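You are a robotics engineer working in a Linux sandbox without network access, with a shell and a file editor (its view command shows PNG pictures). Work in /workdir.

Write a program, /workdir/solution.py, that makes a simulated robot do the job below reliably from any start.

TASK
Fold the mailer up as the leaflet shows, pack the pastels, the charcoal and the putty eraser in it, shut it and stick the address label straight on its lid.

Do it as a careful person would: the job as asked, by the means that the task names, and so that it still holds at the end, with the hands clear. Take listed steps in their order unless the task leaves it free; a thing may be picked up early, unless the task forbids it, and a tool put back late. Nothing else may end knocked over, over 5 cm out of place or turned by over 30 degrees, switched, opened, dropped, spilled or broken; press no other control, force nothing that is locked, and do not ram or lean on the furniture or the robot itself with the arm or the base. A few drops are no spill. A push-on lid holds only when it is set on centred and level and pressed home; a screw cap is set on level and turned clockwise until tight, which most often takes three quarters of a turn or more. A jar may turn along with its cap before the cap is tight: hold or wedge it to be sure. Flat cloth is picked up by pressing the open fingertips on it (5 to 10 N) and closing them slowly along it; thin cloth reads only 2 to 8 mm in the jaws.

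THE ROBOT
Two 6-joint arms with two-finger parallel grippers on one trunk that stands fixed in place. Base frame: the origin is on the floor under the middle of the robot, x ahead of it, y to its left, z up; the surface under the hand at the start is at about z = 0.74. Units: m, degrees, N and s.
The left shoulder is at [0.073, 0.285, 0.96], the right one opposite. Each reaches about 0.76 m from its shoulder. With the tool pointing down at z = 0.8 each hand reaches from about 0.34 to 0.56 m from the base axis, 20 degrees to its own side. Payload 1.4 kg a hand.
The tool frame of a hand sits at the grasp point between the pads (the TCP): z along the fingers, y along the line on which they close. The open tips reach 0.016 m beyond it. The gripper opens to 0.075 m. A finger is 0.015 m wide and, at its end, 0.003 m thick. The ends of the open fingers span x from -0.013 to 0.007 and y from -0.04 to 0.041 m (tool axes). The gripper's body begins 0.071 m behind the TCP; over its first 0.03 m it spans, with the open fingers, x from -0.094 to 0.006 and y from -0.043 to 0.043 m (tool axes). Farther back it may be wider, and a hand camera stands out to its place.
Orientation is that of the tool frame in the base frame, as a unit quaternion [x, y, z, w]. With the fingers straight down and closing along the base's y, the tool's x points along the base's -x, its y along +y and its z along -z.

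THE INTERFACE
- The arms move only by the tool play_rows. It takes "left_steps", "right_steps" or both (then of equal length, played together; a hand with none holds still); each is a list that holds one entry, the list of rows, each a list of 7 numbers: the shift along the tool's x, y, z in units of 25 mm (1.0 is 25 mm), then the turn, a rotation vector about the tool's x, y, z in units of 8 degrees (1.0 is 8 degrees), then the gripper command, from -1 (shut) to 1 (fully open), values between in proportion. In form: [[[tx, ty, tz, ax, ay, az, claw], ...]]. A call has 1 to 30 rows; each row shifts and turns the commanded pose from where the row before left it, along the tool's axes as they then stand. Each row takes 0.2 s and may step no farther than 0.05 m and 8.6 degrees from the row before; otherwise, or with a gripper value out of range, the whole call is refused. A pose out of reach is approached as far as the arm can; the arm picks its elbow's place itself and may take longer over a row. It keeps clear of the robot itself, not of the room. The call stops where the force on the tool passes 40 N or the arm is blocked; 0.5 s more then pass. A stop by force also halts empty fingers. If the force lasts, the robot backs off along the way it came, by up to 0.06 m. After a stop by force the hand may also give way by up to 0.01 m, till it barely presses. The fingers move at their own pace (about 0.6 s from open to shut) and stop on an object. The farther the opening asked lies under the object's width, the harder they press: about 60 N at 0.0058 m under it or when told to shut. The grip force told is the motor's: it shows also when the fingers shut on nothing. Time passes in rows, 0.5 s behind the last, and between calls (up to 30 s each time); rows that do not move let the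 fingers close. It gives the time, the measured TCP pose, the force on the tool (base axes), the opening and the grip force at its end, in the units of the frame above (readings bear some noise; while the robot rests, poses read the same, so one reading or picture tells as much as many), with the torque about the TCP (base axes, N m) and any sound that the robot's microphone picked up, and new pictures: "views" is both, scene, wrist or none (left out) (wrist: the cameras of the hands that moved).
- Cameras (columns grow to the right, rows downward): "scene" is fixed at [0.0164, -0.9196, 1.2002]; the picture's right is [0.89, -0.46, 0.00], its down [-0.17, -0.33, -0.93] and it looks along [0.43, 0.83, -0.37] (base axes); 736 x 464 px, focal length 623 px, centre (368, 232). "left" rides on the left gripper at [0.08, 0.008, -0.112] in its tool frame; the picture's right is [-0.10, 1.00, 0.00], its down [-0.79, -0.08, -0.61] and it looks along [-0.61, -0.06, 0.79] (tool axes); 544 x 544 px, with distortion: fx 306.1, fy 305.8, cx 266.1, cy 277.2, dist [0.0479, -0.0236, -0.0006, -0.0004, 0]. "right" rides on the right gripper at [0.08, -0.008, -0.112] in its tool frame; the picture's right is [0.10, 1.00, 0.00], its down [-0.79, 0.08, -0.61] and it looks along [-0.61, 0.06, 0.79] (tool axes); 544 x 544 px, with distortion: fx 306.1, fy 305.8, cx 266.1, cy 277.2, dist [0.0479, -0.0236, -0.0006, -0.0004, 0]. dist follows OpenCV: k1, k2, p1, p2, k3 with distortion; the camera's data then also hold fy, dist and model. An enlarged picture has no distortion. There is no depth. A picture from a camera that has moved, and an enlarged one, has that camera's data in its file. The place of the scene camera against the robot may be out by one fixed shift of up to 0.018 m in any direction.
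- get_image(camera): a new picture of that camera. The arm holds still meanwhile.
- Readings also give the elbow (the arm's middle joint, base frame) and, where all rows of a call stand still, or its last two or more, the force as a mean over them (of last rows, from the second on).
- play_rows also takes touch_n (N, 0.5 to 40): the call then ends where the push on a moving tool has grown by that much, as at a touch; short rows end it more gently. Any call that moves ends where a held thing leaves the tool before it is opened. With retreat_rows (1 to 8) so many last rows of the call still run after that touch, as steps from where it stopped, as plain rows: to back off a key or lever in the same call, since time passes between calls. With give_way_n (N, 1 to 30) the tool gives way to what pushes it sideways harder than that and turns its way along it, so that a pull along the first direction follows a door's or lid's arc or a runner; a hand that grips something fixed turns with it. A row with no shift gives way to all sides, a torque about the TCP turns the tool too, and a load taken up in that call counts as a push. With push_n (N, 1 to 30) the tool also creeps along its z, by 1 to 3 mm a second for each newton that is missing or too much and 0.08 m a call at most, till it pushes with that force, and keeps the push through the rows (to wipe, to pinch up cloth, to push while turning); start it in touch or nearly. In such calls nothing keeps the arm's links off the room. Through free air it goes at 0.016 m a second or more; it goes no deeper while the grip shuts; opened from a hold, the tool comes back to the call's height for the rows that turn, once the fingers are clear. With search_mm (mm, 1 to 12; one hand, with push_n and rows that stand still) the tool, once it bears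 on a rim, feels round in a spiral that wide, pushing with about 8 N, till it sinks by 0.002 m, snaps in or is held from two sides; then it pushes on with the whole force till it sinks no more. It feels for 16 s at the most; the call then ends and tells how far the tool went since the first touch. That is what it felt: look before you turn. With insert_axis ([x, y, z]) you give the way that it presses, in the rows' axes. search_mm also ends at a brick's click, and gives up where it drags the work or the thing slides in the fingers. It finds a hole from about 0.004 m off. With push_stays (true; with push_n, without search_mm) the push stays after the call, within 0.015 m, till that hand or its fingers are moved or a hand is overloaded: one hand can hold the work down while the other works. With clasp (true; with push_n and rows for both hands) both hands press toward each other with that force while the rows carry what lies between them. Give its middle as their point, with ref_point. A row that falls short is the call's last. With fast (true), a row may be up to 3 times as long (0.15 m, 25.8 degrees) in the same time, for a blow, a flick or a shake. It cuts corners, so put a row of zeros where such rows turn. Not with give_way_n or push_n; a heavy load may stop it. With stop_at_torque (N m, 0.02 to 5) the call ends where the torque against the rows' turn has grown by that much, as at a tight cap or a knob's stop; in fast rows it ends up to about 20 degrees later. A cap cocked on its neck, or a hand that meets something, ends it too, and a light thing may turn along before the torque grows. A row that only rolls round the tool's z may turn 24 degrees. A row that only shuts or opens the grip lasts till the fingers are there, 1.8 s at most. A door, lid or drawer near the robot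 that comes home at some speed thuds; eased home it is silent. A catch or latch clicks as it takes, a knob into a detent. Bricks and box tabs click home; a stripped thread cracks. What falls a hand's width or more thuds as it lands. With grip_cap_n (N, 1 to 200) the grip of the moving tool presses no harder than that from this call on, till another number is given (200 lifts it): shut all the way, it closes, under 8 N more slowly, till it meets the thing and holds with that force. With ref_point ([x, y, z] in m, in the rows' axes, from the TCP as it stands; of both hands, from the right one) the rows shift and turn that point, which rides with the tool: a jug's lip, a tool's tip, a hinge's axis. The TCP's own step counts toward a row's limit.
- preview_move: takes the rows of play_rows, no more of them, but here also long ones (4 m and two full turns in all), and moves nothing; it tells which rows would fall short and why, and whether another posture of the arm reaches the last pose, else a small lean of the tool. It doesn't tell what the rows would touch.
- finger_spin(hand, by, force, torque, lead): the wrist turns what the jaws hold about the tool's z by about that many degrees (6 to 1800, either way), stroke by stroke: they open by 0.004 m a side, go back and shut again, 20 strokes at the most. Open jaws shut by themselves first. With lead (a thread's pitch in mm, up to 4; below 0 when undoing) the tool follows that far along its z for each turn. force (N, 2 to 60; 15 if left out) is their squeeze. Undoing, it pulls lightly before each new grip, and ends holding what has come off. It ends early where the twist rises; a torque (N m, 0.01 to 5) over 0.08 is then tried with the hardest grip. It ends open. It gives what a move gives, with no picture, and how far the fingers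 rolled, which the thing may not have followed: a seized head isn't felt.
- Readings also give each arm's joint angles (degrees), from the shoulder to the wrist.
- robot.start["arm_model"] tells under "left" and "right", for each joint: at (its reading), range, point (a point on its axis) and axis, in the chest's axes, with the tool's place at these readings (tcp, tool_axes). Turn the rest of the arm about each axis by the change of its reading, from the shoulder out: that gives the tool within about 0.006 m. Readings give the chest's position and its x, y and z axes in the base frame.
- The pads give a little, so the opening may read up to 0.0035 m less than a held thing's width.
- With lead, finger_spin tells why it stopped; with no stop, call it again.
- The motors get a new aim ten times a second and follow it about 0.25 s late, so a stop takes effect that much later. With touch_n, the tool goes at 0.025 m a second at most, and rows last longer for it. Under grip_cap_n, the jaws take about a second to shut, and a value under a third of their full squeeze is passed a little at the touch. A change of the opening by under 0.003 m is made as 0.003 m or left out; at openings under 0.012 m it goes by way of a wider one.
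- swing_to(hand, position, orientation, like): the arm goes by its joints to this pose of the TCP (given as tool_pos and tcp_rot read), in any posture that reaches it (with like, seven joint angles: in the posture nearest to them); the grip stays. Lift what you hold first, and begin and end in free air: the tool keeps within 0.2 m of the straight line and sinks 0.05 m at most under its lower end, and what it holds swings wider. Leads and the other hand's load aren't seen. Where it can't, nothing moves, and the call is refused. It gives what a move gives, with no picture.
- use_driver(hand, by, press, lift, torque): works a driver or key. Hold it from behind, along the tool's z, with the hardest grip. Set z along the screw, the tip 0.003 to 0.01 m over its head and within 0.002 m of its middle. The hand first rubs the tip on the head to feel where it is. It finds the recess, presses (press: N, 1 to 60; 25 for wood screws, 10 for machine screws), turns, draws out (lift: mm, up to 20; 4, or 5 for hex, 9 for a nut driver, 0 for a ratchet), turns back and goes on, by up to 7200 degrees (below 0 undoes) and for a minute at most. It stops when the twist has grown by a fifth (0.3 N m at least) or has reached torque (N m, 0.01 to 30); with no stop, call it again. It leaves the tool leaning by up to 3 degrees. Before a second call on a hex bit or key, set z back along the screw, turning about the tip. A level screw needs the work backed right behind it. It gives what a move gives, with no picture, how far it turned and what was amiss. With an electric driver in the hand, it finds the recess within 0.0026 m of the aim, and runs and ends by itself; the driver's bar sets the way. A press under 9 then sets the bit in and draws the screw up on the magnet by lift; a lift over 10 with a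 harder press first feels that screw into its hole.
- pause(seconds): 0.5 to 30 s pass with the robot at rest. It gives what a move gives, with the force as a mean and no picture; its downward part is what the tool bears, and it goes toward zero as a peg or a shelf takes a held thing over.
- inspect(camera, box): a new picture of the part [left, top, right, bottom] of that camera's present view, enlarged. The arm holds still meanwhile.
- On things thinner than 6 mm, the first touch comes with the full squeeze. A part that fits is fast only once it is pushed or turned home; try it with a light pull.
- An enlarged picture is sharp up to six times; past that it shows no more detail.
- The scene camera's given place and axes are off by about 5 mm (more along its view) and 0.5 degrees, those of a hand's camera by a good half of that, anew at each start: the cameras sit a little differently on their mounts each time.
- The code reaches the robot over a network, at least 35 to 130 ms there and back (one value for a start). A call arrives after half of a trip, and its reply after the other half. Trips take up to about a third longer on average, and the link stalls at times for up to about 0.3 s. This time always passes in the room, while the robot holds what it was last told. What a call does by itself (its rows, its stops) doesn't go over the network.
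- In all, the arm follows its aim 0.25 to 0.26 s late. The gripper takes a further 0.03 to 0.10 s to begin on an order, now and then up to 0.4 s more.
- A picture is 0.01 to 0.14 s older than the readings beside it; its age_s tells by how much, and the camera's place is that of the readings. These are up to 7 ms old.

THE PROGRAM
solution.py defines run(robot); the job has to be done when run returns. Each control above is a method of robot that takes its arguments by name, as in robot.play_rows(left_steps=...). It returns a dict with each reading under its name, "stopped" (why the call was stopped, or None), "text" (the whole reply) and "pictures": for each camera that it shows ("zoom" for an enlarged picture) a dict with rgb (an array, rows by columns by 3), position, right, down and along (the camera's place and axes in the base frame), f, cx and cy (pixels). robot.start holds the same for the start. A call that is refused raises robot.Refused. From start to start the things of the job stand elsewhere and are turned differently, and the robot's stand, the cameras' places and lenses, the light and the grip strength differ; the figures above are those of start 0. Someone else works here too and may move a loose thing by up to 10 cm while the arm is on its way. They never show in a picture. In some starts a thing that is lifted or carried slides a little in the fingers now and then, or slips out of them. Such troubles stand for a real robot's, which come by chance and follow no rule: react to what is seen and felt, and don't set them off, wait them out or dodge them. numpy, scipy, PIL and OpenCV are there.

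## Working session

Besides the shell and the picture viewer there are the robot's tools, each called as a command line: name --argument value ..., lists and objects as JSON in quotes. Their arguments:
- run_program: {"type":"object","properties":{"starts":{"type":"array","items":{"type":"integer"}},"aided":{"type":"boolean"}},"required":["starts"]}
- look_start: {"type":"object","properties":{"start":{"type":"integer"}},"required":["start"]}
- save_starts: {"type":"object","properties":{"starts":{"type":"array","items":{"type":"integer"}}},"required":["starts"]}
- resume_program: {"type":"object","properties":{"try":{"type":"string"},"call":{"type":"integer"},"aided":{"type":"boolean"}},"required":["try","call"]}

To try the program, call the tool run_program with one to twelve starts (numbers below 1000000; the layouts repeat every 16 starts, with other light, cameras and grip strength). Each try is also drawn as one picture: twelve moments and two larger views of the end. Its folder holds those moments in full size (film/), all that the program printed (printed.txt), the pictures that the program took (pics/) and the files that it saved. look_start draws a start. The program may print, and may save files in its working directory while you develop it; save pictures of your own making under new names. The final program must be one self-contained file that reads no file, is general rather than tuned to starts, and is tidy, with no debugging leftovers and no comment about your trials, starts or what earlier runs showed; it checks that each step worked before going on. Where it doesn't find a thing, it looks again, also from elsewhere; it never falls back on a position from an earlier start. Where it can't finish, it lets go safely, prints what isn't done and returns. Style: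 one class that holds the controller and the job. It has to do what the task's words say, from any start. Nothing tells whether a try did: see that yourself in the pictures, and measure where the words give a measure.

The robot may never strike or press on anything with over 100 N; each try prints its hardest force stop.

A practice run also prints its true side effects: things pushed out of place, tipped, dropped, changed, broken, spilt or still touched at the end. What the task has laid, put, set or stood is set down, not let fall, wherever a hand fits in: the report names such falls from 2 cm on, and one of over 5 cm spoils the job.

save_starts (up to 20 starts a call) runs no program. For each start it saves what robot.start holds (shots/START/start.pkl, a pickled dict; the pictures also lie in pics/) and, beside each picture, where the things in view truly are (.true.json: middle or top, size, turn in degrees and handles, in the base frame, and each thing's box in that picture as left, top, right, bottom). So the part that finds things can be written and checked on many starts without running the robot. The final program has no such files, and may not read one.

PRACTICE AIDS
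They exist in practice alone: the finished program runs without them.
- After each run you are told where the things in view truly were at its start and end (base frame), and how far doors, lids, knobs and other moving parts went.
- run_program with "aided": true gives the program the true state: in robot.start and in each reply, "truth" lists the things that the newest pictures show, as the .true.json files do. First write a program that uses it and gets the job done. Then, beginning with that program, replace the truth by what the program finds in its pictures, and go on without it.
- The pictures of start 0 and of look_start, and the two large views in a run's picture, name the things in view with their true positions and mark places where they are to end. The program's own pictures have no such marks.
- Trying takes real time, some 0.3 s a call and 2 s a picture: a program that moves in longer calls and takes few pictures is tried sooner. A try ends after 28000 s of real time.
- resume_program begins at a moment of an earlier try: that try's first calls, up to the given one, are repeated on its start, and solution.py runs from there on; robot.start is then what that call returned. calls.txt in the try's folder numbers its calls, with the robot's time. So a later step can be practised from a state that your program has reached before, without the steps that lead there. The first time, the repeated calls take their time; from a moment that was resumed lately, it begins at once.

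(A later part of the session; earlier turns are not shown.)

run_program --starts '[180,181,182,183,184,185,186,187,188,189,190,191]' --aided true

```text
start 180: the program ran to its end; ended at 1477 s after 633 calls; force stops 0; side effects: none; picture: runs/137_start180/film.png
truly, at the start (base frame, m): mailer middle [0.277, 0.12, 0.741], turned -95.0 degrees; pastels middle [0.418, -0.348, 0.757], turned -107.0 degrees; mailer inside top [0.281, 0.12, 0.743], turned -95.0 degrees; charcoal middle [0.347, -0.323, 0.756], turned -113.0 degrees; putty eraser middle [0.283, -0.311, 0.756], turned -102.0 degrees; label middle [0.348, 0.43, 0.815], turned -90.0 degrees; picking board middle [0.356, -0.326, 0.744], turned -110.0 degrees; mailer right inner wall middle [0.257, -0.09, 0.741], turned to 0.0 degrees (shut 90.0, open 0.0); mailer right outer wall middle [0.265, -0.013, 0.741], turned to -0.0 degrees (shut 90.0, open 0.0); mailer right wall top middle [0.261, -0.052, 0.741], turned to 0.0 degrees (shut 90.0, open 0.0); mailer front wall middle [0.183, 0.129, 0.741], turned to -0.0 degrees (shut 90.0, open 0.0); mailer back wall middle [0.371, 0.111, 0.741], turned to -0.0 degrees (shut 90.0, open 0.0); mailer right front ear middle [0.173, 0.008, 0.741], turned to -0.0 degrees (shut 90.0, open 0.0); mailer right back ear middle [0.359, -0.009, 0.741], turned to 0.0 degrees (shut 90.0, open 0.0); mailer right lid wing middle [0.453, -0.01, 0.741], turned to 0.0 degrees (shut 90.0, open 0.0); mailer leaflet middle [0.629, -0.285, 0.873], turned -90.0 degrees
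truly, at the end (base frame, m): label middle [0.402, 0.04, 0.812], turned -102.0 degrees; label feeder middle [0.374, 0.43, 0.777], turned -90.0 degrees; picking board middle [0.357, -0.326, 0.744], turned -110.0 degrees; mailer left wall top middle [0.419, 0.136, 0.813], turned to 87.2 degrees (shut 90.0, open 0.0); mailer left inner wall middle [0.418, 0.133, 0.778], turned to 92.2 degrees (shut 90.0, open 0.0); mailer right wall top middle [0.381, -0.05, 0.812], turned to 91.0 degrees (shut 90.0, open 0.0); mailer leaflet middle [0.629, -0.285, 0.873], turned -90.0 degrees; mailer front wall middle [0.342, 0.055, 0.777], turned to 89.4 degrees (shut 90.0, open 0.0); mailer lid middle [0.4, 0.043, 0.81], turned to 91.4 degrees (shut 90.0, open 0.0); mailer right outer wall middle [0.38, -0.054, 0.777], turned to 89.6 degrees (shut 90.0, open 0.0); mailer right lid wing middle [0.384, -0.042, 0.784], turned to 90.4 degrees (shut 90.0, open 0.0); folded orange t-shirt middle [0.372, 0.635, 0.771], turned -89.0 degrees; folded orange t-shirt middle [0.381, 0.628, 0.75], turned -91.0 degrees; mailer back wall middle [0.457, 0.031, 0.777], turned to 90.9 degrees (shut 90.0, open 0.0)
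truly, parts that move: mailer right inner wall turns from 90 (shut) to 0 (open) degrees: 0 at the start, 0 to 106.9 on the way, 88.4 at the end; mailer right outer wall turns from 90 (shut) to 0 (open) degrees: -0 at the start, -0 to 90.3 on the way, 89.6 at the end; mailer right wall top turns from 90 (shut) to 0 (open) degrees: 0 at the start, -0.2 to 99.3 on the way, 91 at the end; mailer front wall turns from 90 (shut) to 0 (open) degrees: -0 at the start, -0 to 156.7 on the way, 89.4 at the end; mailer back wall turns from 90 (shut) to 0 (open) degrees: -0 at the start, -0 to 145.7 on the way, 90.9 at the end; mailer right front ear turns from 90 (shut) to 0 (open) degrees: -0 at the start, -63.9 to 139.2 on the way, 89.5 at the end; mailer right back ear turns from 90 (shut) to 0 (open) degrees: 0 at the start, -22.2 to 135.6 on the way, 89.5 at the end; mailer right lid wing turns from 90 (shut) to 0 (open) degrees: 0 at the start, -0.6 to 153.4 on the way, 90.4 at the end
Trouble: an arm has given up its press
Trouble: the camera has lost the putty eraser
The mailer is folded, packed, shut and labelled.

start 181: the program ran to its end; ended at 1467 s after 625 calls; force stops 0; side effects: none; picture: runs/137_start181/film.png
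truly, at the start (base frame, m): mailer middle [0.252, 0.032, 0.741], turned -72.0 degrees; pastels middle [0.391, -0.285, 0.757], turned -67.0 degrees; mailer inside top [0.256, 0.033, 0.743], turned -72.0 degrees; charcoal middle [0.32, -0.311, 0.756], turned -73.0 degrees; putty eraser middle [0.263, -0.342, 0.756], turned -62.0 degrees; label middle [0.298, 0.38, 0.815], turned -90.0 degrees; mailer back wall middle [0.342, 0.062, 0.741], turned to -0.0 degrees (shut 90.0, open 0.0); mailer left back ear middle [0.302, 0.177, 0.741], turned to 0.0 degrees (shut 90.0, open 0.0); mailer lid middle [0.43, 0.091, 0.741], turned to -0.0 degrees (shut 90.0, open 0.0); mailer left lid wing middle [0.394, 0.199, 0.741], turned to 0.0 degrees (shut 90.0, open 0.0); mailer left outer wall middle [0.21, 0.159, 0.741], turned to -0.0 degrees (shut 90.0, open 0.0); mailer right back ear middle [0.378, -0.054, 0.741], turned to 0.0 degrees (shut 90.0, open 0.0); mailer right lid wing middle [0.465, -0.017, 0.741], turned to 0.0 degrees (shut 90.0, open 0.0); mailer left wall top middle [0.197, 0.196, 0.741], turned to 0.0 degrees (shut 90.0, open 0.0); mailer right outer wall middle [0.294, -0.095, 0.741], turned to -0.0 degrees (shut 90.0, open 0.0); mailer front wall middle [0.162, 0.002, 0.741], turned to -0.0 degrees (shut 90.0, open 0.0)
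truly, at the end (base frame, m): mailer middle [0.383, 0.047, 0.741], turned -103.0 degrees; label middle [0.384, 0.044, 0.812], turned -103.0 degrees; label feeder middle [0.324, 0.38, 0.777], turned -90.0 degrees; picking board middle [0.336, -0.326, 0.744], turned -78.0 degrees; mailer left wall top middle [0.405, 0.14, 0.813], turned to 86.1 degrees (shut 90.0, open 0.0); mailer left front ear middle [0.373, 0.147, 0.776], turned to 89.5 degrees (shut 90.0, open 0.0); mailer left outer wall middle [0.406, 0.143, 0.777], turned to 89.6 degrees (shut 90.0, open 0.0); mailer left lid wing middle [0.404, 0.131, 0.784], turned to 91.0 degrees (shut 90.0, open 0.0); mailer left inner wall middle [0.404, 0.136, 0.778], turned to 93.3 degrees (shut 90.0, open 0.0); mailer leaflet middle [0.585, -0.333, 0.873], turned -91.0 degrees; folded orange t-shirt middle [0.322, 0.585, 0.771], turned -89.0 degrees; folded orange t-shirt middle [0.331, 0.578, 0.75], turned -91.0 degrees; mailer right wall top middle [0.362, -0.046, 0.813], turned to 90.0 degrees (shut 90.0, open 0.0); mailer front wall middle [0.325, 0.061, 0.777], turned to 89.4 degrees (shut 90.0, open 0.0); mailer lid middle [0.384, 0.047, 0.81], turned to 91.4 degrees (shut 90.0, open 0.0); mailer right outer wall middle [0.361, -0.049, 0.777], turned to 89.6 degrees (shut 90.0, open 0.0)
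truly, parts that move: mailer back wall turns from 90 (shut) to 0 (open) degrees: -0 at the start, -0 to 147.1 on the way, 90.9 at the end; mailer left back ear turns from 90 (shut) to 0 (open) degrees: 0 at the start, -12.6 to 144.9 on the way, 89.5 at the end; mailer lid turns from 90 (shut) to 0 (open) degrees: -0 at the start, -44.1 to 91.5 on the way, 91.4 at the end; mailer left lid wing turns from 90 (shut) to 0 (open) degrees: 0 at the start, -1.5 to 152.9 on the way, 91 at the end; mailer left outer wall turns from 90 (shut) to 0 (open) degrees: -0 at the start, -0.6 to 90.3 on the way, 89.6 at the end; mailer right back ear turns from 90 (shut) to 0 (open) degrees: 0 at the start, -26.4 to 142.2 on the way, 89.5 at the end; mailer right lid wing turns from 90 (shut) to 0 (open) degrees: 0 at the start, -1.5 to 150.8 on the way, 89.4 at the end; mailer left wall top turns from 90 (shut) to 0 (open) degrees: 0 at the start, -0.3 to 98.9 on the way, 86.1 at the end
Trouble: an arm has given up its press
The mailer is folded, packed, shut and labelled.

start 182: the program ran to its end; ended at 1471 s after 617 calls; force stops 0; side effects: none; picture: runs/137_start182/film.png
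truly, at the start (base frame, m): mailer middle [0.304, 0.042, 0.741], turned -73.0 degrees; pastels middle [0.426, -0.358, 0.757], turned -91.0 degrees; mailer inside top [0.308, 0.043, 0.743], turned -73.0 degrees; charcoal middle [0.351, -0.353, 0.756], turned -97.0 degrees; putty eraser middle [0.286, -0.359, 0.756], turned -86.0 degrees; label middle [0.348, 0.43, 0.815], turned -90.0 degrees; mailer front wall middle [0.214, 0.014, 0.741], turned to 0.0 degrees (shut 90.0, open 0.0); mailer back wall middle [0.394, 0.07, 0.741], turned to -0.0 degrees (shut 90.0, open 0.0); mailer left outer wall middle [0.264, 0.17, 0.741], turned to -0.0 degrees (shut 90.0, open 0.0); mailer left front ear middle [0.179, 0.13, 0.741], turned to -0.0 degrees (shut 90.0, open 0.0); mailer right inner wall middle [0.367, -0.16, 0.741], turned to 0.0 degrees (shut 90.0, open 0.0); picking board middle [0.361, -0.354, 0.744], turned -94.0 degrees; mailer right front ear middle [0.251, -0.102, 0.741], turned to -0.0 degrees (shut 90.0, open 0.0); mailer right outer wall middle [0.344, -0.086, 0.741], turned to -0.0 degrees (shut 90.0, open 0.0); mailer right wall top middle [0.356, -0.123, 0.741], turned to 0.0 degrees (shut 90.0, open 0.0); mailer left back ear middle [0.357, 0.186, 0.741], turned to 0.0 degrees (shut 90.0, open 0.0)
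truly, at the end (base frame, m): label middle [0.398, 0.04, 0.812], turned -103.0 degrees; label feeder middle [0.374, 0.43, 0.777], turned -90.0 degrees; picking board middle [0.36, -0.354, 0.744], turned -94.0 degrees; mailer left wall top middle [0.416, 0.132, 0.813], turned to 87.4 degrees (shut 90.0, open 0.0); mailer left inner wall middle [0.415, 0.129, 0.778], turned to 92.0 degrees (shut 90.0, open 0.0); mailer right wall top middle [0.372, -0.053, 0.813], turned to 89.3 degrees (shut 90.0, open 0.0); mailer front wall middle [0.336, 0.054, 0.777], turned to 89.4 degrees (shut 90.0, open 0.0); mailer leaflet middle [0.629, -0.285, 0.873], turned -90.0 degrees; mailer right outer wall middle [0.371, -0.056, 0.777], turned to 89.6 degrees (shut 90.0, open 0.0); mailer lid middle [0.394, 0.04, 0.81], turned to 91.4 degrees (shut 90.0, open 0.0); mailer right lid wing middle [0.375, -0.045, 0.784], turned to 91.2 degrees (shut 90.0, open 0.0); folded orange t-shirt middle [0.372, 0.635, 0.771], turned -89.0 degrees; folded orange t-shirt middle [0.381, 0.628, 0.75], turned -91.0 degrees; mailer back wall middle [0.451, 0.026, 0.777], turned to 90.9 degrees (shut 90.0, open 0.0)
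truly, parts that move: mailer front wall turns from 90 (shut) to 0 (open) degrees: 0 at the start, 0 to 155.3 on the way, 89.4 at the end; mailer back wall turns from 90 (shut) to 0 (open) degrees: -0 at the start, -0 to 146.4 on the way, 90.9 at the end; mailer left outer wall turns from 90 (shut) to 0 (open) degrees: -0 at the start, -0.3 to 90.2 on the way, 89.6 at the end; mailer left front ear turns from 90 (shut) to 0 (open) degrees: -0 at the start, -59.3 to 150.6 on the way, 89.5 at the end; mailer right inner wall turns from 90 (shut) to 0 (open) degrees: 0 at the start, 0 to 109.9 on the way, 90.1 at the end; mailer right front ear turns from 90 (shut) to 0 (open) degrees: -0 at the start, -59.3 to 142 on the way, 89.5 at the end; mailer right outer wall turns from 90 (shut) to 0 (open) degrees: -0 at the start, -0 to 90.2 on the way, 89.6 at the end; mailer right wall top turns from 90 (shut) to 0 (open) degrees: 0 at the start, -0.3 to 99.2 on the way, 89.3 at the end
Trouble: an arm has given up its press
The mailer is folded, packed, shut and labelled.

start 183: the program ran to its end; ended at 1485 s after 635 calls; force stops 0; side effects: none; picture: runs/137_start183/film.png
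truly, at the start (base frame, m): mailer middle [0.454, -0.063, 0.741], turned -57.0 degrees; pastels middle [0.541, -0.469, 0.757], turned -108.0 degrees; mailer inside top [0.458, -0.061, 0.743], turned -57.0 degrees; charcoal middle [0.471, -0.442, 0.756], turned -114.0 degrees; putty eraser middle [0.408, -0.429, 0.756], turned -103.0 degrees; label middle [0.448, 0.33, 0.815], turned -90.0 degrees; label feeder middle [0.474, 0.33, 0.777], turned -90.0 degrees; folded orange t-shirt middle [0.472, 0.535, 0.771], turned -89.0 degrees; folded orange t-shirt middle [0.481, 0.528, 0.75], turned -91.0 degrees; mailer left inner wall middle [0.34, 0.115, 0.741], turned to 0.0 degrees (shut 90.0, open 0.0); picking board middle [0.48, -0.446, 0.744], turned -111.0 degrees; mailer left wall top middle [0.361, 0.083, 0.741], turned to 0.0 degrees (shut 90.0, open 0.0); mailer left back ear middle [0.467, 0.09, 0.741], turned to 0.0 degrees (shut 90.0, open 0.0); mailer left outer wall middle [0.382, 0.05, 0.741], turned to -0.0 degrees (shut 90.0, open 0.0); mailer left lid wing middle [0.551, 0.134, 0.741], turned to 0.0 degrees (shut 90.0, open 0.0); mailer left front ear middle [0.31, -0.011, 0.741], turned to -0.0 degrees (shut 90.0, open 0.0)
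truly, at the end (base frame, m): mailer middle [0.387, 0.048, 0.741], turned -101.0 degrees; label middle [0.385, 0.039, 0.812], turned -102.0 degrees; label feeder middle [0.474, 0.33, 0.777], turned -90.0 degrees; mailer left wall top middle [0.406, 0.141, 0.813], turned to 88.2 degrees (shut 90.0, open 0.0); mailer left outer wall middle [0.406, 0.144, 0.777], turned to 89.6 degrees (shut 90.0, open 0.0); picking board middle [0.48, -0.446, 0.744], turned -111.0 degrees; folded orange t-shirt middle [0.472, 0.535, 0.771], turned -89.0 degrees; mailer right wall top middle [0.368, -0.045, 0.813], turned to 85.9 degrees (shut 90.0, open 0.0); folded orange t-shirt middle [0.481, 0.528, 0.75], turned -91.0 degrees; mailer lid middle [0.387, 0.048, 0.81], turned to 91.5 degrees (shut 90.0, open 0.0); mailer front wall middle [0.328, 0.06, 0.777], turned to 89.4 degrees (shut 90.0, open 0.0); mailer tuck flap middle [0.331, 0.059, 0.776], turned to 88.2 degrees (shut 90.0, open 0.0); mailer right outer wall middle [0.367, -0.049, 0.777], turned to 89.6 degrees (shut 90.0, open 0.0); mailer right inner wall middle [0.368, -0.042, 0.778], turned to 93.5 degrees (shut 90.0, open 0.0); mailer right lid wing middle [0.371, -0.038, 0.784], turned to 89.7 degrees (shut 90.0, open 0.0); mailer back wall middle [0.444, 0.036, 0.777], turned to 90.8 degrees (shut 90.0, open 0.0)
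truly, parts that move: mailer left inner wall turns from 90 (shut) to 0 (open) degrees: 0 at the start, 0 to 109.8 on the way, 91.3 at the end; mailer left wall top turns from 90 (shut) to 0 (open) degrees: 0 at the start, -0.1 to 99.2 on the way, 88.2 at the end; mailer left back ear turns from 90 (shut) to 0 (open) degrees: 0 at the start, -20.1 to 140.1 on the way, 89.5 at the end; mailer left outer wall turns from 90 (shut) to 0 (open) degrees: -0 at the start, -0 to 90.3 on the way, 89.6 at the end; mailer left lid wing turns from 90 (shut) to 0 (open) degrees: 0 at the start, -0.3 to 155.7 on the way, 91.8 at the end; mailer left front ear turns from 90 (shut) to 0 (open) degrees: -0 at the start, -54.7 to 139.6 on the way, 89.5 at the end; mailer right front ear turns from 90 (shut) to 0 (open) degrees: -0 at the start, -54.7 to 146.8 on the way, 89.5 at the end; mailer front wall turns from 90 (shut) to 0 (open) degrees: 0 at the start, 0 to 154.6 on the way, 89.4 at the end
Trouble: an arm has given up its press
The mailer is folded, packed, shut and labelled.

start 184: the program ran to its end; ended at 1340 s after 573 calls; force stops 0; side effects: none; picture: runs/137_start184/film.png
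truly, at the start (base frame, m): mailer middle [0.415, 0.09, 0.741], turned -90.0 degrees; pastels middle [0.46, -0.344, 0.757], turned -123.0 degrees; mailer inside top [0.419, 0.09, 0.743], turned -90.0 degrees; charcoal middle [0.399, -0.3, 0.756], turned -129.0 degrees; putty eraser middle [0.341, -0.271, 0.756], turned -118.0 degrees; label middle [0.398, 0.43, 0.815], turned -90.0 degrees; mailer right inner wall middle [0.416, -0.121, 0.741], turned to 0.0 degrees (shut 90.0, open 0.0); picking board middle [0.407, -0.306, 0.744], turned -126.0 degrees; mailer right wall top middle [0.416, -0.083, 0.741], turned to 0.0 degrees (shut 90.0, open 0.0); mailer right front ear middle [0.323, -0.031, 0.741], turned to -0.0 degrees (shut 90.0, open 0.0); label feeder middle [0.424, 0.43, 0.777], turned -90.0 degrees; mailer right outer wall middle [0.416, -0.044, 0.741], turned to -0.0 degrees (shut 90.0, open 0.0); mailer right back ear middle [0.509, -0.031, 0.741], turned to 0.0 degrees (shut 90.0, open 0.0); folded orange t-shirt middle [0.422, 0.635, 0.771], turned -89.0 degrees; mailer left inner wall middle [0.415, 0.301, 0.741], turned to 0.0 degrees (shut 90.0, open 0.0); folded orange t-shirt middle [0.431, 0.628, 0.75], turned -91.0 degrees
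truly, at the end (base frame, m): label middle [0.372, 0.039, 0.813], turned -104.0 degrees; label feeder middle [0.424, 0.43, 0.777], turned -90.0 degrees; picking board middle [0.407, -0.306, 0.744], turned -126.0 degrees; mailer left wall top middle [0.397, 0.143, 0.813], turned to 87.2 degrees (shut 90.0, open 0.0); mailer left inner wall middle [0.396, 0.139, 0.778], turned to 92.2 degrees (shut 90.0, open 0.0); mailer right wall top middle [0.354, -0.043, 0.813], turned to 88.2 degrees (shut 90.0, open 0.0); mailer lid middle [0.376, 0.05, 0.81], turned to 91.5 degrees (shut 90.0, open 0.0); mailer front wall middle [0.318, 0.063, 0.777], turned to 89.5 degrees (shut 90.0, open 0.0); mailer right outer wall middle [0.354, -0.046, 0.777], turned to 89.6 degrees (shut 90.0, open 0.0); mailer right lid wing middle [0.358, -0.035, 0.784], turned to 90.9 degrees (shut 90.0, open 0.0); folded orange t-shirt middle [0.422, 0.635, 0.771], turned -89.0 degrees; folded orange t-shirt middle [0.431, 0.628, 0.75], turned -91.0 degrees; mailer back wall middle [0.433, 0.037, 0.777], turned to 90.8 degrees (shut 90.0, open 0.0); mailer leaflet middle [0.679, -0.285, 0.873], turned -90.0 degrees
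truly, parts that move: mailer right inner wall turns from 90 (shut) to 0 (open) degrees: 0 at the start, 0 to 110.9 on the way, 91.2 at the end; mailer right wall top turns from 90 (shut) to 0 (open) degrees: 0 at the start, -0.2 to 99.1 on the way, 88.2 at the end; mailer right front ear turns from 90 (shut) to 0 (open) degrees: -0 at the start, -49.5 to 138.6 on the way, 89.5 at the end; mailer right outer wall turns from 90 (shut) to 0 (open) degrees: -0 at the start, -0 to 90.3 on the way, 89.6 at the end; mailer right back ear turns from 90 (shut) to 0 (open) degrees: 0 at the start, -23.2 to 137.1 on the way, 89.5 at the end; mailer left inner wall turns from 90 (shut) to 0 (open) degrees: 0 at the start, 0 to 111.8 on the way, 92.2 at the end; mailer left wall top turns from 90 (shut) to 0 (open) degrees: 0 at the start, 0 to 99.1 on the way, 87.2 at the end; mailer left front ear turns from 90 (shut) to 0 (open) degrees: -0 at the start, -49.5 to 149 on the way, 89.5 at the end
The mailer is folded, packed, shut and labelled.

start 185: the program ran to its end; ended at 1462 s after 610 calls; force stops 0; side effects: none; picture: runs/137_start185/film.png
truly, at the start (base frame, m): mailer middle [0.294, 0.007, 0.741], turned -96.0 degrees; pastels middle [0.463, -0.331, 0.757], turned -86.0 degrees; mailer inside top [0.298, 0.006, 0.743], turned -96.0 degrees; charcoal middle [0.388, -0.332, 0.756], turned -92.0 degrees; putty eraser middle [0.325, -0.344, 0.756], turned -81.0 degrees; label middle [0.348, 0.38, 0.815], turned -90.0 degrees; mailer right inner wall middle [0.272, -0.203, 0.741], turned to 0.0 degrees (shut 90.0, open 0.0); mailer front wall middle [0.2, 0.016, 0.741], turned to -0.0 degrees (shut 90.0, open 0.0); mailer right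 wall top middle [0.276, -0.165, 0.741], turned to 0.0 degrees (shut 90.0, open 0.0); mailer back wall middle [0.388, -0.003, 0.741], turned to -0.0 degrees (shut 90.0, open 0.0); picking board middle [0.398, -0.332, 0.744], turned -89.0 degrees; mailer left outer wall middle [0.307, 0.14, 0.741], turned to -0.0 degrees (shut 90.0, open 0.0); mailer right outer wall middle [0.28, -0.127, 0.741], turned to -0.0 degrees (shut 90.0, open 0.0); mailer left front ear middle [0.213, 0.137, 0.741], turned to -0.0 degrees (shut 90.0, open 0.0); mailer right back ear middle [0.374, -0.123, 0.741], turned to 0.0 degrees (shut 90.0, open 0.0); mailer right front ear middle [0.189, -0.105, 0.741], turned to -0.0 degrees (shut 90.0, open 0.0)
truly, at the end (base frame, m): label middle [0.398, 0.036, 0.812], turned -102.0 degrees; label feeder middle [0.374, 0.38, 0.777], turned -90.0 degrees; picking board middle [0.399, -0.332, 0.744], turned -89.0 degrees; mailer left wall top middle [0.416, 0.136, 0.813], turned to 87.3 degrees (shut 90.0, open 0.0); mailer left inner wall middle [0.416, 0.132, 0.778], turned to 92.1 degrees (shut 90.0, open 0.0); folded orange t-shirt middle [0.372, 0.585, 0.771], turned -89.0 degrees; mailer right wall top middle [0.378, -0.051, 0.813], turned to 86.2 degrees (shut 90.0, open 0.0); folded orange t-shirt middle [0.381, 0.578, 0.75], turned -91.0 degrees; mailer front wall middle [0.339, 0.055, 0.777], turned to 89.4 degrees (shut 90.0, open 0.0); mailer lid middle [0.397, 0.043, 0.81], turned to 91.4 degrees (shut 90.0, open 0.0); mailer leaflet middle [0.635, -0.341, 0.873], turned -91.0 degrees; mailer right outer wall middle [0.377, -0.054, 0.777], turned to 89.6 degrees (shut 90.0, open 0.0); mailer right lid wing middle [0.381, -0.042,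 0.784], turned to 91.3 degrees (shut 90.0, open 0.0); mailer back wall middle [0.454, 0.031, 0.777], turned to 90.9 degrees (shut 90.0, open 0.0)
truly, parts that move: mailer right inner wall turns from 90 (shut) to 0 (open) degrees: 0 at the start, -0.1 to 107.3 on the way, 93.2 at the end; mailer front wall turns from 90 (shut) to 0 (open) degrees: -0 at the start, -0 to 155.9 on the way, 89.4 at the end; mailer right wall top turns from 90 (shut) to 0 (open) degrees: 0 at the start, 0 to 99.3 on the way, 86.2 at the end; mailer back wall turns from 90 (shut) to 0 (open) degrees: -0 at the start, -0.1 to 145 on the way, 90.9 at the end; mailer left outer wall turns from 90 (shut) to 0 (open) degrees: -0 at the start, -0 to 90 on the way, 89.6 at the end; mailer right outer wall turns from 90 (shut) to 0 (open) degrees: -0 at the start, -0.1 to 90.3 on the way, 89.6 at the end; mailer left front ear turns from 90 (shut) to 0 (open) degrees: -0 at the start, -61.2 to 148.8 on the way, 89.5 at the end; mailer right back ear turns from 90 (shut) to 0 (open) degrees: 0 at the start, -20.6 to 136.9 on the way, 89.5 at the end
Trouble: an arm has given up its press
The mailer is folded, packed, shut and labelled.

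start 186: the program ran to its end; ended at 1467 s after 627 calls; force stops 0; side effects: none; picture: runs/137_start186/film.png
truly, at the start (base frame, m): mailer middle [0.3, 0.011, 0.741], turned -95.0 degrees; pastels middle [0.39, -0.435, 0.757], turned -91.0 degrees; mailer inside top [0.304, 0.011, 0.743], turned -95.0 degrees; charcoal middle [0.315, -0.43, 0.756], turned -97.0 degrees; putty eraser middle [0.251, -0.436, 0.756], turned -86.0 degrees; label middle [0.298, 0.33, 0.815], turned -90.0 degrees; label feeder middle [0.324, 0.33, 0.777], turned -90.0 degrees; folded orange t-shirt middle [0.322, 0.535, 0.771], turned -89.0 degrees; mailer left inner wall middle [0.317, 0.221, 0.741], turned to 0.0 degrees (shut 90.0, open 0.0); folded orange t-shirt middle [0.331, 0.528, 0.75], turned -91.0 degrees; picking board middle [0.325, -0.431, 0.744], turned -94.0 degrees; mailer left wall top middle [0.314, 0.183, 0.741], turned to 0.0 degrees (shut 90.0, open 0.0); mailer left outer wall middle [0.311, 0.145, 0.741], turned to -0.0 degrees (shut 90.0, open 0.0); mailer leaflet middle [0.579, -0.385, 0.873], turned -90.0 degrees; mailer right inner wall middle [0.283, -0.199, 0.741], turned to 0.0 degrees (shut 90.0, open 0.0); mailer left front ear middle [0.217, 0.14, 0.741], turned to -0.0 degrees (shut 90.0, open 0.0)
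truly, at the end (base frame, m): mailer middle [0.391, 0.042, 0.741], turned -102.0 degrees; label middle [0.393, 0.037, 0.812], turned -102.0 degrees; label feeder middle [0.324, 0.33, 0.777], turned -90.0 degrees; picking board middle [0.325, -0.431, 0.744], turned -94.0 degrees; mailer left wall top middle [0.411, 0.136, 0.813], turned to 87.3 degrees (shut 90.0, open 0.0); folded orange t-shirt middle [0.322, 0.535, 0.771], turned -89.0 degrees; mailer left front ear middle [0.378, 0.142, 0.776], turned to 89.5 degrees (shut 90.0, open 0.0); folded orange t-shirt middle [0.331, 0.528, 0.75], turned -91.0 degrees; mailer left outer wall middle [0.411, 0.139, 0.777], turned to 89.6 degrees (shut 90.0, open 0.0); mailer left lid wing middle [0.41, 0.127, 0.784], turned to 90.4 degrees (shut 90.0, open 0.0); mailer left inner wall middle [0.41, 0.132, 0.778], turned to 92.1 degrees (shut 90.0, open 0.0); mailer leaflet middle [0.583, -0.383, 0.873], turned -91.0 degrees; mailer right wall top middle [0.372, -0.051, 0.813], turned to 88.3 degrees (shut 90.0, open 0.0); mailer front wall middle [0.333, 0.055, 0.777], turned to 89.4 degrees (shut 90.0, open 0.0); mailer lid middle [0.392, 0.042, 0.81], turned to 91.5 degrees (shut 90.0, open 0.0); mailer right outer wall middle [0.371, -0.054, 0.777], turned to 89.6 degrees (shut 90.0, open 0.0)
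truly, parts that move: mailer left inner wall turns from 90 (shut) to 0 (open) degrees: 0 at the start, 0 to 111.3 on the way, 92.1 at the end; mailer left wall top turns from 90 (shut) to 0 (open) degrees: 0 at the start, 0 to 99 on the way, 87.3 at the end; mailer left outer wall turns from 90 (shut) to 0 (open) degrees: -0 at the start, -0.9 to 90.3 on the way, 89.6 at the end; mailer right inner wall turns from 90 (shut) to 0 (open) degrees: 0 at the start, 0 to 109 on the way, 91.1 at the end; mailer left front ear turns from 90 (shut) to 0 (open) degrees: -0 at the start, -59.2 to 143.1 on the way, 89.5 at the end; mailer right wall top turns from 90 (shut) to 0 (open) degrees: 0 at the start, 0 to 99.2 on the way, 88.3 at the end; mailer left back ear turns from 90 (shut) to 0 (open) degrees: 0 at the start, -13.5 to 140.9 on the way, 89.5 at the end; mailer left lid wing turns from 90 (shut) to 0 (open) degrees: 0 at the start, -0.9 to 151.8 on the way, 90.4 at the end
Trouble: an arm has given up its press
The mailer is folded, packed, shut and labelled.

start 187: the program ran to its end; ended at 1500 s after 645 calls; force stops 0; side effects: none; picture: runs/137_start187/film.png
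truly, at the start (base frame, m): mailer middle [0.353, 0.055, 0.741], turned -94.0 degrees; pastels middle [0.438, -0.364, 0.757], turned -88.0 degrees; mailer inside top [0.357, 0.055, 0.743], turned -94.0 degrees; charcoal middle [0.363, -0.362, 0.756], turned -94.0 degrees; putty eraser middle [0.299, -0.371, 0.756], turned -83.0 degrees; label middle [0.398, 0.38, 0.815], turned -90.0 degrees; mailer front wall middle [0.259, 0.062, 0.741], turned to -0.0 degrees (shut 90.0, open 0.0); mailer left front ear middle [0.268, 0.183, 0.741], turned to 0.0 degrees (shut 90.0, open 0.0); mailer right front ear middle [0.252, -0.06, 0.741], turned to -0.0 degrees (shut 90.0, open 0.0); mailer left outer wall middle [0.362, 0.189, 0.741], turned to 0.0 degrees (shut 90.0, open 0.0); mailer right outer wall middle [0.344, -0.078, 0.741], turned to -0.0 degrees (shut 90.0, open 0.0); picking board middle [0.373, -0.362, 0.744], turned -91.0 degrees; mailer back wall middle [0.447, 0.049, 0.741], turned to 0.0 degrees (shut 90.0, open 0.0); mailer left wall top middle [0.364, 0.228, 0.741], turned to 0.0 degrees (shut 90.0, open 0.0); mailer right wall top middle [0.342, -0.117, 0.741], turned to 0.0 degrees (shut 90.0, open 0.0); mailer left back ear middle [0.454, 0.17, 0.741], turned to 0.0 degrees (shut 90.0, open 0.0)
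truly, at the end (base frame, m): label middle [0.384, 0.042, 0.812], turned -102.0 degrees; label feeder middle [0.424, 0.38, 0.777], turned -90.0 degrees; picking board middle [0.373, -0.362, 0.744], turned -91.0 degrees; mailer left wall top middle [0.403, 0.142, 0.813], turned to 88.6 degrees (shut 90.0, open 0.0); mailer left inner wall middle [0.403, 0.138, 0.778], turned to 90.9 degrees (shut 90.0, open 0.0); mailer right wall top middle [0.366, -0.045, 0.813], turned to 89.4 degrees (shut 90.0, open 0.0); folded orange t-shirt middle [0.422, 0.585, 0.771], turned -89.0 degrees; mailer lid middle [0.385, 0.049, 0.81], turned to 91.5 degrees (shut 90.0, open 0.0); mailer front wall middle [0.326, 0.061, 0.777], turned to 89.4 degrees (shut 90.0, open 0.0); folded orange t-shirt middle [0.431, 0.578, 0.75], turned -91.0 degrees; mailer right outer wall middle [0.365, -0.048, 0.777], turned to 89.6 degrees (shut 90.0, open 0.0); mailer right lid wing middle [0.369, -0.036, 0.784], turned to 90.9 degrees (shut 90.0, open 0.0); mailer back wall middle [0.442, 0.037, 0.777], turned to 90.8 degrees (shut 90.0, open 0.0); mailer leaflet middle [0.679, -0.335, 0.873], turned -90.0 degrees
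truly, parts that move: mailer front wall turns from 90 (shut) to 0 (open) degrees: -0 at the start, -0 to 154.1 on the way, 89.4 at the end; mailer left front ear turns from 90 (shut) to 0 (open) degrees: 0 at the start, -55.4 to 147.6 on the way, 89.5 at the end; mailer right front ear turns from 90 (shut) to 0 (open) degrees: -0 at the start, -55.4 to 143.4 on the way, 89.5 at the end; mailer left outer wall turns from 90 (shut) to 0 (open) degrees: 0 at the start, -0.2 to 90.3 on the way, 89.6 at the end; mailer right outer wall turns from 90 (shut) to 0 (open) degrees: -0 at the start, -0 to 90.3 on the way, 89.6 at the end; mailer back wall turns from 90 (shut) to 0 (open) degrees: 0 at the start, 0 to 146.5 on the way, 90.8 at the end; mailer left wall top turns from 90 (shut) to 0 (open) degrees: 0 at the start, -0.3 to 99.2 on the way, 88.6 at the end; mailer right wall top turns from 90 (shut) to 0 (open) degrees: 0 at the start, 0 to 99.1 on the way, 89.4 at the end
Trouble: an arm has given up its press
Trouble: the camera has lost the putty eraser
The mailer is folded, packed, shut and labelled.

start 188: the program ran to its end; ended at 1471 s after 645 calls; force stops 0; side effects: none; picture: runs/137_start188/film.png
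truly, at the start (base frame, m): mailer middle [0.253, 0.022, 0.741], turned -96.0 degrees; pastels middle [0.37, -0.406, 0.757], turned -90.0 degrees; mailer inside top [0.257, 0.021, 0.743], turned -96.0 degrees; charcoal middle [0.295, -0.401, 0.756], turned -96.0 degrees; putty eraser middle [0.231, -0.408, 0.756], turned -85.0 degrees; label middle [0.298, 0.38, 0.815], turned -90.0 degrees; mailer back wall middle [0.347, 0.013, 0.741], turned to -0.0 degrees (shut 90.0, open 0.0); mailer front wall middle [0.159, 0.031, 0.741], turned to -0.0 degrees (shut 90.0, open 0.0); mailer right inner wall middle [0.232, -0.188, 0.741], turned to 0.0 degrees (shut 90.0, open 0.0); mailer right outer wall middle [0.24, -0.112, 0.741], turned to -0.0 degrees (shut 90.0, open 0.0); picking board middle [0.305, -0.402, 0.744], turned -93.0 degrees; mailer right back ear middle [0.334, -0.108, 0.741], turned to 0.0 degrees (shut 90.0, open 0.0); mailer left outer wall middle [0.266, 0.155, 0.741], turned to -0.0 degrees (shut 90.0, open 0.0); mailer left back ear middle [0.357, 0.134, 0.741], turned to 0.0 degrees (shut 90.0, open 0.0); mailer right wall top middle [0.236, -0.15, 0.741], turned to 0.0 degrees (shut 90.0, open 0.0); mailer right front ear middle [0.148, -0.09, 0.741], turned to -0.0 degrees (shut 90.0, open 0.0)
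truly, at the end (base frame, m): mailer middle [0.392, 0.046, 0.741], turned -102.0 degrees; label middle [0.395, 0.046, 0.812], turned -101.0 degrees; label feeder middle [0.324, 0.38, 0.777], turned -90.0 degrees; picking board middle [0.305, -0.402, 0.744], turned -93.0 degrees; mailer left wall top middle [0.411, 0.139, 0.813], turned to 86.1 degrees (shut 90.0, open 0.0); mailer left front ear middle [0.378, 0.146, 0.776], turned to 89.5 degrees (shut 90.0, open 0.0); mailer left outer wall middle [0.411, 0.142, 0.777], turned to 89.6 degrees (shut 90.0, open 0.0); mailer left lid wing middle [0.41, 0.13, 0.784], turned to 91.1 degrees (shut 90.0, open 0.0); mailer left inner wall middle [0.41, 0.135, 0.778], turned to 93.3 degrees (shut 90.0, open 0.0); mailer leaflet middle [0.584, -0.333, 0.873], turned -91.0 degrees; folded orange t-shirt middle [0.322, 0.585, 0.771], turned -89.0 degrees; folded orange t-shirt middle [0.331, 0.578, 0.75], turned -91.0 degrees; mailer right wall top middle [0.373, -0.047, 0.813], turned to 88.8 degrees (shut 90.0, open 0.0); mailer front wall middle [0.333, 0.058, 0.777], turned to 89.4 degrees (shut 90.0, open 0.0); mailer lid middle [0.392, 0.046, 0.81], turned to 91.4 degrees (shut 90.0, open 0.0); mailer right outer wall middle [0.372, -0.051, 0.777], turned to 89.6 degrees (shut 90.0, open 0.0)
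truly, parts that move: mailer back wall turns from 90 (shut) to 0 (open) degrees: -0 at the start, -0 to 146.4 on the way, 90.9 at the end; mailer front wall turns from 90 (shut) to 0 (open) degrees: -0 at the start, -0 to 157.1 on the way, 89.4 at the end; mailer right inner wall turns from 90 (shut) to 0 (open) degrees: 0 at the start, 0 to 107.5 on the way, 90.7 at the end; mailer right outer wall turns from 90 (shut) to 0 (open) degrees: -0 at the start, -0 to 90.3 on the way, 89.6 at the end; mailer right back ear turns from 90 (shut) to 0 (open) degrees: 0 at the start, -24.4 to 136.9 on the way, 89.5 at the end; mailer left outer wall turns from 90 (shut) to 0 (open) degrees: -0 at the start, -0.1 to 90.3 on the way, 89.6 at the end; mailer left back ear turns from 90 (shut) to 0 (open) degrees: 0 at the start, -11.3 to 141.3 on the way, 89.5 at the end; mailer right wall top turns from 90 (shut) to 0 (open) degrees: 0 at the start, -0.1 to 99.2 on the way, 88.8 at the end
Trouble: an arm has given up its press
The mailer is folded, packed, shut and labelled.

start 189: the program ran to its end; ended at 1409 s after 593 calls; force stops 1, the hardest at 59 N; side effects: none; picture: runs/137_start189/film.png
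truly, at the start (base frame, m): mailer middle [0.376, 0.023, 0.741], turned -99.0 degrees; pastels middle [0.502, -0.299, 0.757], turned -73.0 degrees; mailer inside top [0.38, 0.023, 0.743], turned -99.0 degrees; charcoal middle [0.429, -0.317, 0.756], turned -79.0 degrees; putty eraser middle [0.369, -0.342, 0.756], turned -68.0 degrees; label middle [0.398, 0.38, 0.815], turned -90.0 degrees; mailer front wall middle [0.283, 0.038, 0.741], turned to 0.0 degrees (shut 90.0, open 0.0); mailer left front ear middle [0.303, 0.158, 0.741], turned to -0.0 degrees (shut 90.0, open 0.0); mailer right front ear middle [0.265, -0.082, 0.741], turned to -0.0 degrees (shut 90.0, open 0.0); mailer left outer wall middle [0.397, 0.156, 0.741], turned to -0.0 degrees (shut 90.0, open 0.0); mailer right outer wall middle [0.355, -0.109, 0.741], turned to -0.0 degrees (shut 90.0, open 0.0); mailer left wall top middle [0.403, 0.194, 0.741], turned to 0.0 degrees (shut 90.0, open 0.0); mailer back wall middle [0.469, 0.008, 0.741], turned to -0.0 degrees (shut 90.0, open 0.0); mailer right wall top middle [0.349, -0.147, 0.741], turned to 0.0 degrees (shut 90.0, open 0.0); mailer left back ear middle [0.487, 0.129, 0.741], turned to 0.0 degrees (shut 90.0, open 0.0); mailer left inner wall middle [0.409, 0.232, 0.741], turned to 0.0 degrees (shut 90.0, open 0.0)
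truly, at the end (base frame, m): label middle [0.383, 0.036, 0.812], turned -103.0 degrees; label feeder middle [0.424, 0.38, 0.777], turned -90.0 degrees; picking board middle [0.439, -0.315, 0.744], turned -76.0 degrees; mailer left wall top middle [0.401, 0.134, 0.813], turned to 85.4 degrees (shut 90.0, open 0.0); mailer left inner wall middle [0.401, 0.131, 0.778], turned to 94.0 degrees (shut 90.0, open 0.0); mailer right wall top middle [0.364, -0.052, 0.813], turned to 89.3 degrees (shut 90.0, open 0.0); folded orange t-shirt middle [0.422, 0.585, 0.771], turned -89.0 degrees; folded orange t-shirt middle [0.431, 0.578, 0.75], turned -91.0 degrees; mailer right outer wall middle [0.364, -0.056, 0.777], turned to 89.6 degrees (shut 90.0, open 0.0); mailer lid middle [0.383, 0.041, 0.81], turned to 91.5 degrees (shut 90.0, open 0.0); mailer front wall middle [0.325, 0.053, 0.777], turned to 89.4 degrees (shut 90.0, open 0.0); mailer right lid wing middle [0.367, -0.045, 0.784], turned to 89.2 degrees (shut 90.0, open 0.0); mailer back wall middle [0.44, 0.03, 0.777], turned to 90.8 degrees (shut 90.0, open 0.0); mailer leaflet middle [0.688, -0.338, 0.873], turned -92.0 degrees
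truly, parts that move: mailer front wall turns from 90 (shut) to 0 (open) degrees: 0 at the start, 0 to 155.4 on the way, 89.4 at the end; mailer left front ear turns from 90 (shut) to 0 (open) degrees: -0 at the start, -59.6 to 148.4 on the way, 89.5 at the end; mailer right front ear turns from 90 (shut) to 0 (open) degrees: -0 at the start, -59.6 to 141.9 on the way, 89.5 at the end; mailer left outer wall turns from 90 (shut) to 0 (open) degrees: -0 at the start, -0.2 to 90.3 on the way, 89.6 at the end; mailer right outer wall turns from 90 (shut) to 0 (open) degrees: -0 at the start, -0 to 90.3 on the way, 89.6 at the end; mailer left wall top turns from 90 (shut) to 0 (open) degrees: 0 at the start, -0.2 to 98.5 on the way, 85.4 at the end; mailer back wall turns from 90 (shut) to 0 (open) degrees: -0 at the start, -0 to 145.4 on the way, 90.8 at the end; mailer right wall top turns from 90 (shut) to 0 (open) degrees: 0 at the start, -0.2 to 99.4 on the way, 89.3 at the end
Trouble: stopped in row 14 (left hand): the force on the tool passed its limit at 59 N (the readings are from after the stop); the commanded pose is now the measured one
Trouble: an arm has given up its press
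The mailer is folded, packed, shut and labelled.

start 190: the program ran to its end; ended at 1487 s after 615 calls; force stops 0; side effects: none; picture: runs/137_start190/film.png
truly, at the start (base frame, m): mailer middle [0.439, 0.079, 0.741], turned -71.0 degrees; pastels middle [0.515, -0.298, 0.757], turned -102.0 degrees; mailer inside top [0.443, 0.08, 0.743], turned -71.0 degrees; charcoal middle [0.442, -0.278, 0.756], turned -108.0 degrees; putty eraser middle [0.378, -0.271, 0.756], turned -97.0 degrees; label middle [0.448, 0.43, 0.815], turned -90.0 degrees; mailer left front ear middle [0.311, 0.162, 0.741], turned to -0.0 degrees (shut 90.0, open 0.0); mailer front wall middle [0.35, 0.047, 0.741], turned to 0.0 degrees (shut 90.0, open 0.0); mailer right front ear middle [0.391, -0.067, 0.741], turned to -0.0 degrees (shut 90.0, open 0.0); mailer left outer wall middle [0.395, 0.205, 0.741], turned to -0.0 degrees (shut 90.0, open 0.0); mailer left wall top middle [0.382, 0.242, 0.741], turned to 0.0 degrees (shut 90.0, open 0.0); mailer left inner wall middle [0.369, 0.278, 0.741], turned to 0.0 degrees (shut 90.0, open 0.0); mailer right outer wall middle [0.483, -0.048, 0.741], turned to -0.0 degrees (shut 90.0, open 0.0); mailer right wall top middle [0.496, -0.084, 0.741], turned to 0.0 degrees (shut 90.0, open 0.0); mailer left back ear middle [0.487, 0.224, 0.741], turned to 0.0 degrees (shut 90.0, open 0.0); mailer right inner wall middle [0.509, -0.12, 0.741], turned to 0.0 degrees (shut 90.0, open 0.0)
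truly, at the end (base frame, m): label middle [0.389, 0.029, 0.812], turned -102.0 degrees; label feeder middle [0.474, 0.43, 0.777], turned -90.0 degrees; picking board middle [0.451, -0.283, 0.744], turned -104.0 degrees; mailer left wall top middle [0.41, 0.131, 0.813], turned to 87.4 degrees (shut 90.0, open 0.0); mailer left inner wall middle [0.409, 0.127, 0.778], turned to 92.0 degrees (shut 90.0, open 0.0); mailer right wall top middle [0.368, -0.055, 0.813], turned to 89.0 degrees (shut 90.0, open 0.0); mailer right outer wall middle [0.368, -0.058, 0.777], turned to 89.6 degrees (shut 90.0, open 0.0); mailer front wall middle [0.331, 0.051, 0.777], turned to 89.4 degrees (shut 90.0, open 0.0); mailer lid middle [0.39, 0.038, 0.81], turned to 91.5 degrees (shut 90.0, open 0.0); mailer right lid wing middle [0.372, -0.048, 0.784], turned to 89.2 degrees (shut 90.0, open 0.0); mailer back wall middle [0.446, 0.025, 0.777], turned to 90.8 degrees (shut 90.0, open 0.0); folded orange t-shirt middle [0.472, 0.635, 0.771], turned -89.0 degrees; folded orange t-shirt middle [0.481, 0.628, 0.75], turned -91.0 degrees; mailer leaflet middle [0.729, -0.285, 0.873], turned -90.0 degrees
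truly, parts that move: mailer left front ear turns from 90 (shut) to 0 (open) degrees: -0 at the start, -58.3 to 146.9 on the way, 89.5 at the end; mailer front wall turns from 90 (shut) to 0 (open) degrees: 0 at the start, 0 to 154.9 on the way, 89.4 at the end; mailer right front ear turns from 90 (shut) to 0 (open) degrees: -0 at the start, -58.3 to 137.1 on the way, 89.5 at the end; mailer left outer wall turns from 90 (shut) to 0 (open) degrees: -0 at the start, -0.2 to 90.2 on the way, 89.6 at the end; mailer left wall top turns from 90 (shut) to 0 (open) degrees: 0 at the start, 0 to 98.6 on the way, 87.4 at the end; mailer left inner wall turns from 90 (shut) to 0 (open) degrees: 0 at the start, 0 to 110.4 on the way, 92 at the end; mailer right outer wall turns from 90 (shut) to 0 (open) degrees: -0 at the start, -0 to 90.3 on the way, 89.6 at the end; mailer right wall top turns from 90 (shut) to 0 (open) degrees: 0 at the start, 0 to 99.3 on the way, 89 at the end
Trouble: an arm has given up its press
Trouble: the fingers don't hold the charcoal
The mailer is folded, packed, shut and labelled.

start 191: the program ran to its end; ended at 1456 s after 630 calls; force stops 0; side effects: none; picture: runs/137_start191/film.png
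truly, at the start (base frame, m): mailer middle [0.332, 0.062, 0.741], turned -100.0 degrees; pastels middle [0.384, -0.338, 0.757], turned -84.0 degrees; mailer inside top [0.336, 0.062, 0.743], turned -100.0 degrees; charcoal middle [0.309, -0.342, 0.756], turned -90.0 degrees; putty eraser middle [0.245, -0.356, 0.756], turned -79.0 degrees; label middle [0.298, 0.38, 0.815], turned -90.0 degrees; mailer front wall middle [0.24, 0.08, 0.741], turned to 0.0 degrees (shut 90.0, open 0.0); picking board middle [0.319, -0.342, 0.744], turned -87.0 degrees; mailer right front ear middle [0.219, -0.04, 0.741], turned to -0.0 degrees (shut 90.0, open 0.0); mailer right outer wall middle [0.308, -0.069, 0.741], turned to -0.0 degrees (shut 90.0, open 0.0); mailer right inner wall middle [0.294, -0.145, 0.741], turned to 0.0 degrees (shut 90.0, open 0.0); mailer leaflet middle [0.579, -0.335, 0.873], turned -90.0 degrees; mailer back wall middle [0.425, 0.045, 0.741], turned to -0.0 degrees (shut 90.0, open 0.0); mailer left front ear middle [0.263, 0.199, 0.741], turned to -0.0 degrees (shut 90.0, open 0.0); mailer right wall top middle [0.301, -0.108, 0.741], turned to 0.0 degrees (shut 90.0, open 0.0); mailer left outer wall middle [0.357, 0.194, 0.741], turned to -0.0 degrees (shut 90.0, open 0.0)
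truly, at the end (base frame, m): mailer middle [0.44, 0.159, 0.741], turned -90.0 degrees; pastels middle [0.384, -0.338, 0.757], turned -84.0 degrees; mailer inside top [0.444, 0.159, 0.743], turned -90.0 degrees; charcoal middle [0.401, -0.015, 0.748], turned 94.0 degrees; putty eraser middle [0.245, -0.356, 0.756], turned -79.0 degrees; label middle [0.298, 0.38, 0.815], turned -90.0 degrees; mailer right lid wing middle [0.471, 0.074, 0.869], turned to 94.6 degrees (shut 90.0, open 0.0); mailer right wall top middle [0.44, 0.064, 0.813], turned to 89.3 degrees (shut 90.0, open 0.0); mailer right front ear middle [0.407, 0.064, 0.776], turned to 89.5 degrees (shut 90.0, open 0.0); mailer right outer wall middle [0.44, 0.061, 0.777], turned to 89.6 degrees (shut 90.0, open 0.0); mailer right inner wall middle [0.44, 0.068, 0.778], turned to 90.1 degrees (shut 90.0, open 0.0); mailer tuck flap middle [0.496, 0.159, 0.959], turned to -0.6 degrees (shut 90.0, open 0.0); mailer right back ear middle [0.472, 0.064, 0.776], turned to 89.5 degrees (shut 90.0, open 0.0); label feeder middle [0.324, 0.38, 0.777], turned -90.0 degrees; mailer lid middle [0.498, 0.159, 0.87], turned to 1.9 degrees (shut 90.0, open 0.0); mailer left wall top middle [0.441, 0.255, 0.813], turned to 86.8 degrees (shut 90.0, open 0.0)
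truly, parts that move: mailer front wall turns from 90 (shut) to 0 (open) degrees: 0 at the start, 0 to 157.2 on the way, 89.4 at the end; mailer right front ear turns from 90 (shut) to 0 (open) degrees: -0 at the start, -65.2 to 143.2 on the way, 89.5 at the end; mailer right outer wall turns from 90 (shut) to 0 (open) degrees: -0 at the start, -0 to 90.3 on the way, 89.6 at the end; mailer right inner wall turns from 90 (shut) to 0 (open) degrees: 0 at the start, 0 to 109 on the way, 90.1 at the end; mailer back wall turns from 90 (shut) to 0 (open) degrees: -0 at the start, -0.1 to 144.9 on the way, 89.6 at the end; mailer left front ear turns from 90 (shut) to 0 (open) degrees: -0 at the start, -65.2 to 146.7 on the way, 89.5 at the end; mailer right wall top turns from 90 (shut) to 0 (open) degrees: 0 at the start, -0.7 to 99.1 on the way, 89.3 at the end; mailer left outer wall turns from 90 (shut) to 0 (open) degrees: -0 at the start, -0.1 to 90.2 on the way, 89.6 at the end
Trouble: an arm has given up its press
Trouble: an ear isn't folded in
Trouble: stopped in row 14 (right hand): the arm was blocked; the commanded pose is now the measured one
Trouble: stopped in row 12 (right hand): the arm was blocked; the commanded pose is now the measured one
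Trouble: the right hand can't reach [0.43  0.144 0.907]: [ 51.  65.  27.  83.  86. -20.]
Trouble: the right hand can't reach [0.436 0.063 0.86 ]
Trouble: the right hand can't reach [0.435 0.064 0.86 ]
Trouble: the right hand can't reach [0.435 0.065 0.86 ]
Trouble: the right hand can't reach [0.435 0.066 0.86 ]
Not done: pack the charcoal; pack the pastels; pack the putty eraser; fold the tuck flap; fold the right wing; fold the left wing; shut the lid; lay the label on the lid; press the label on
```

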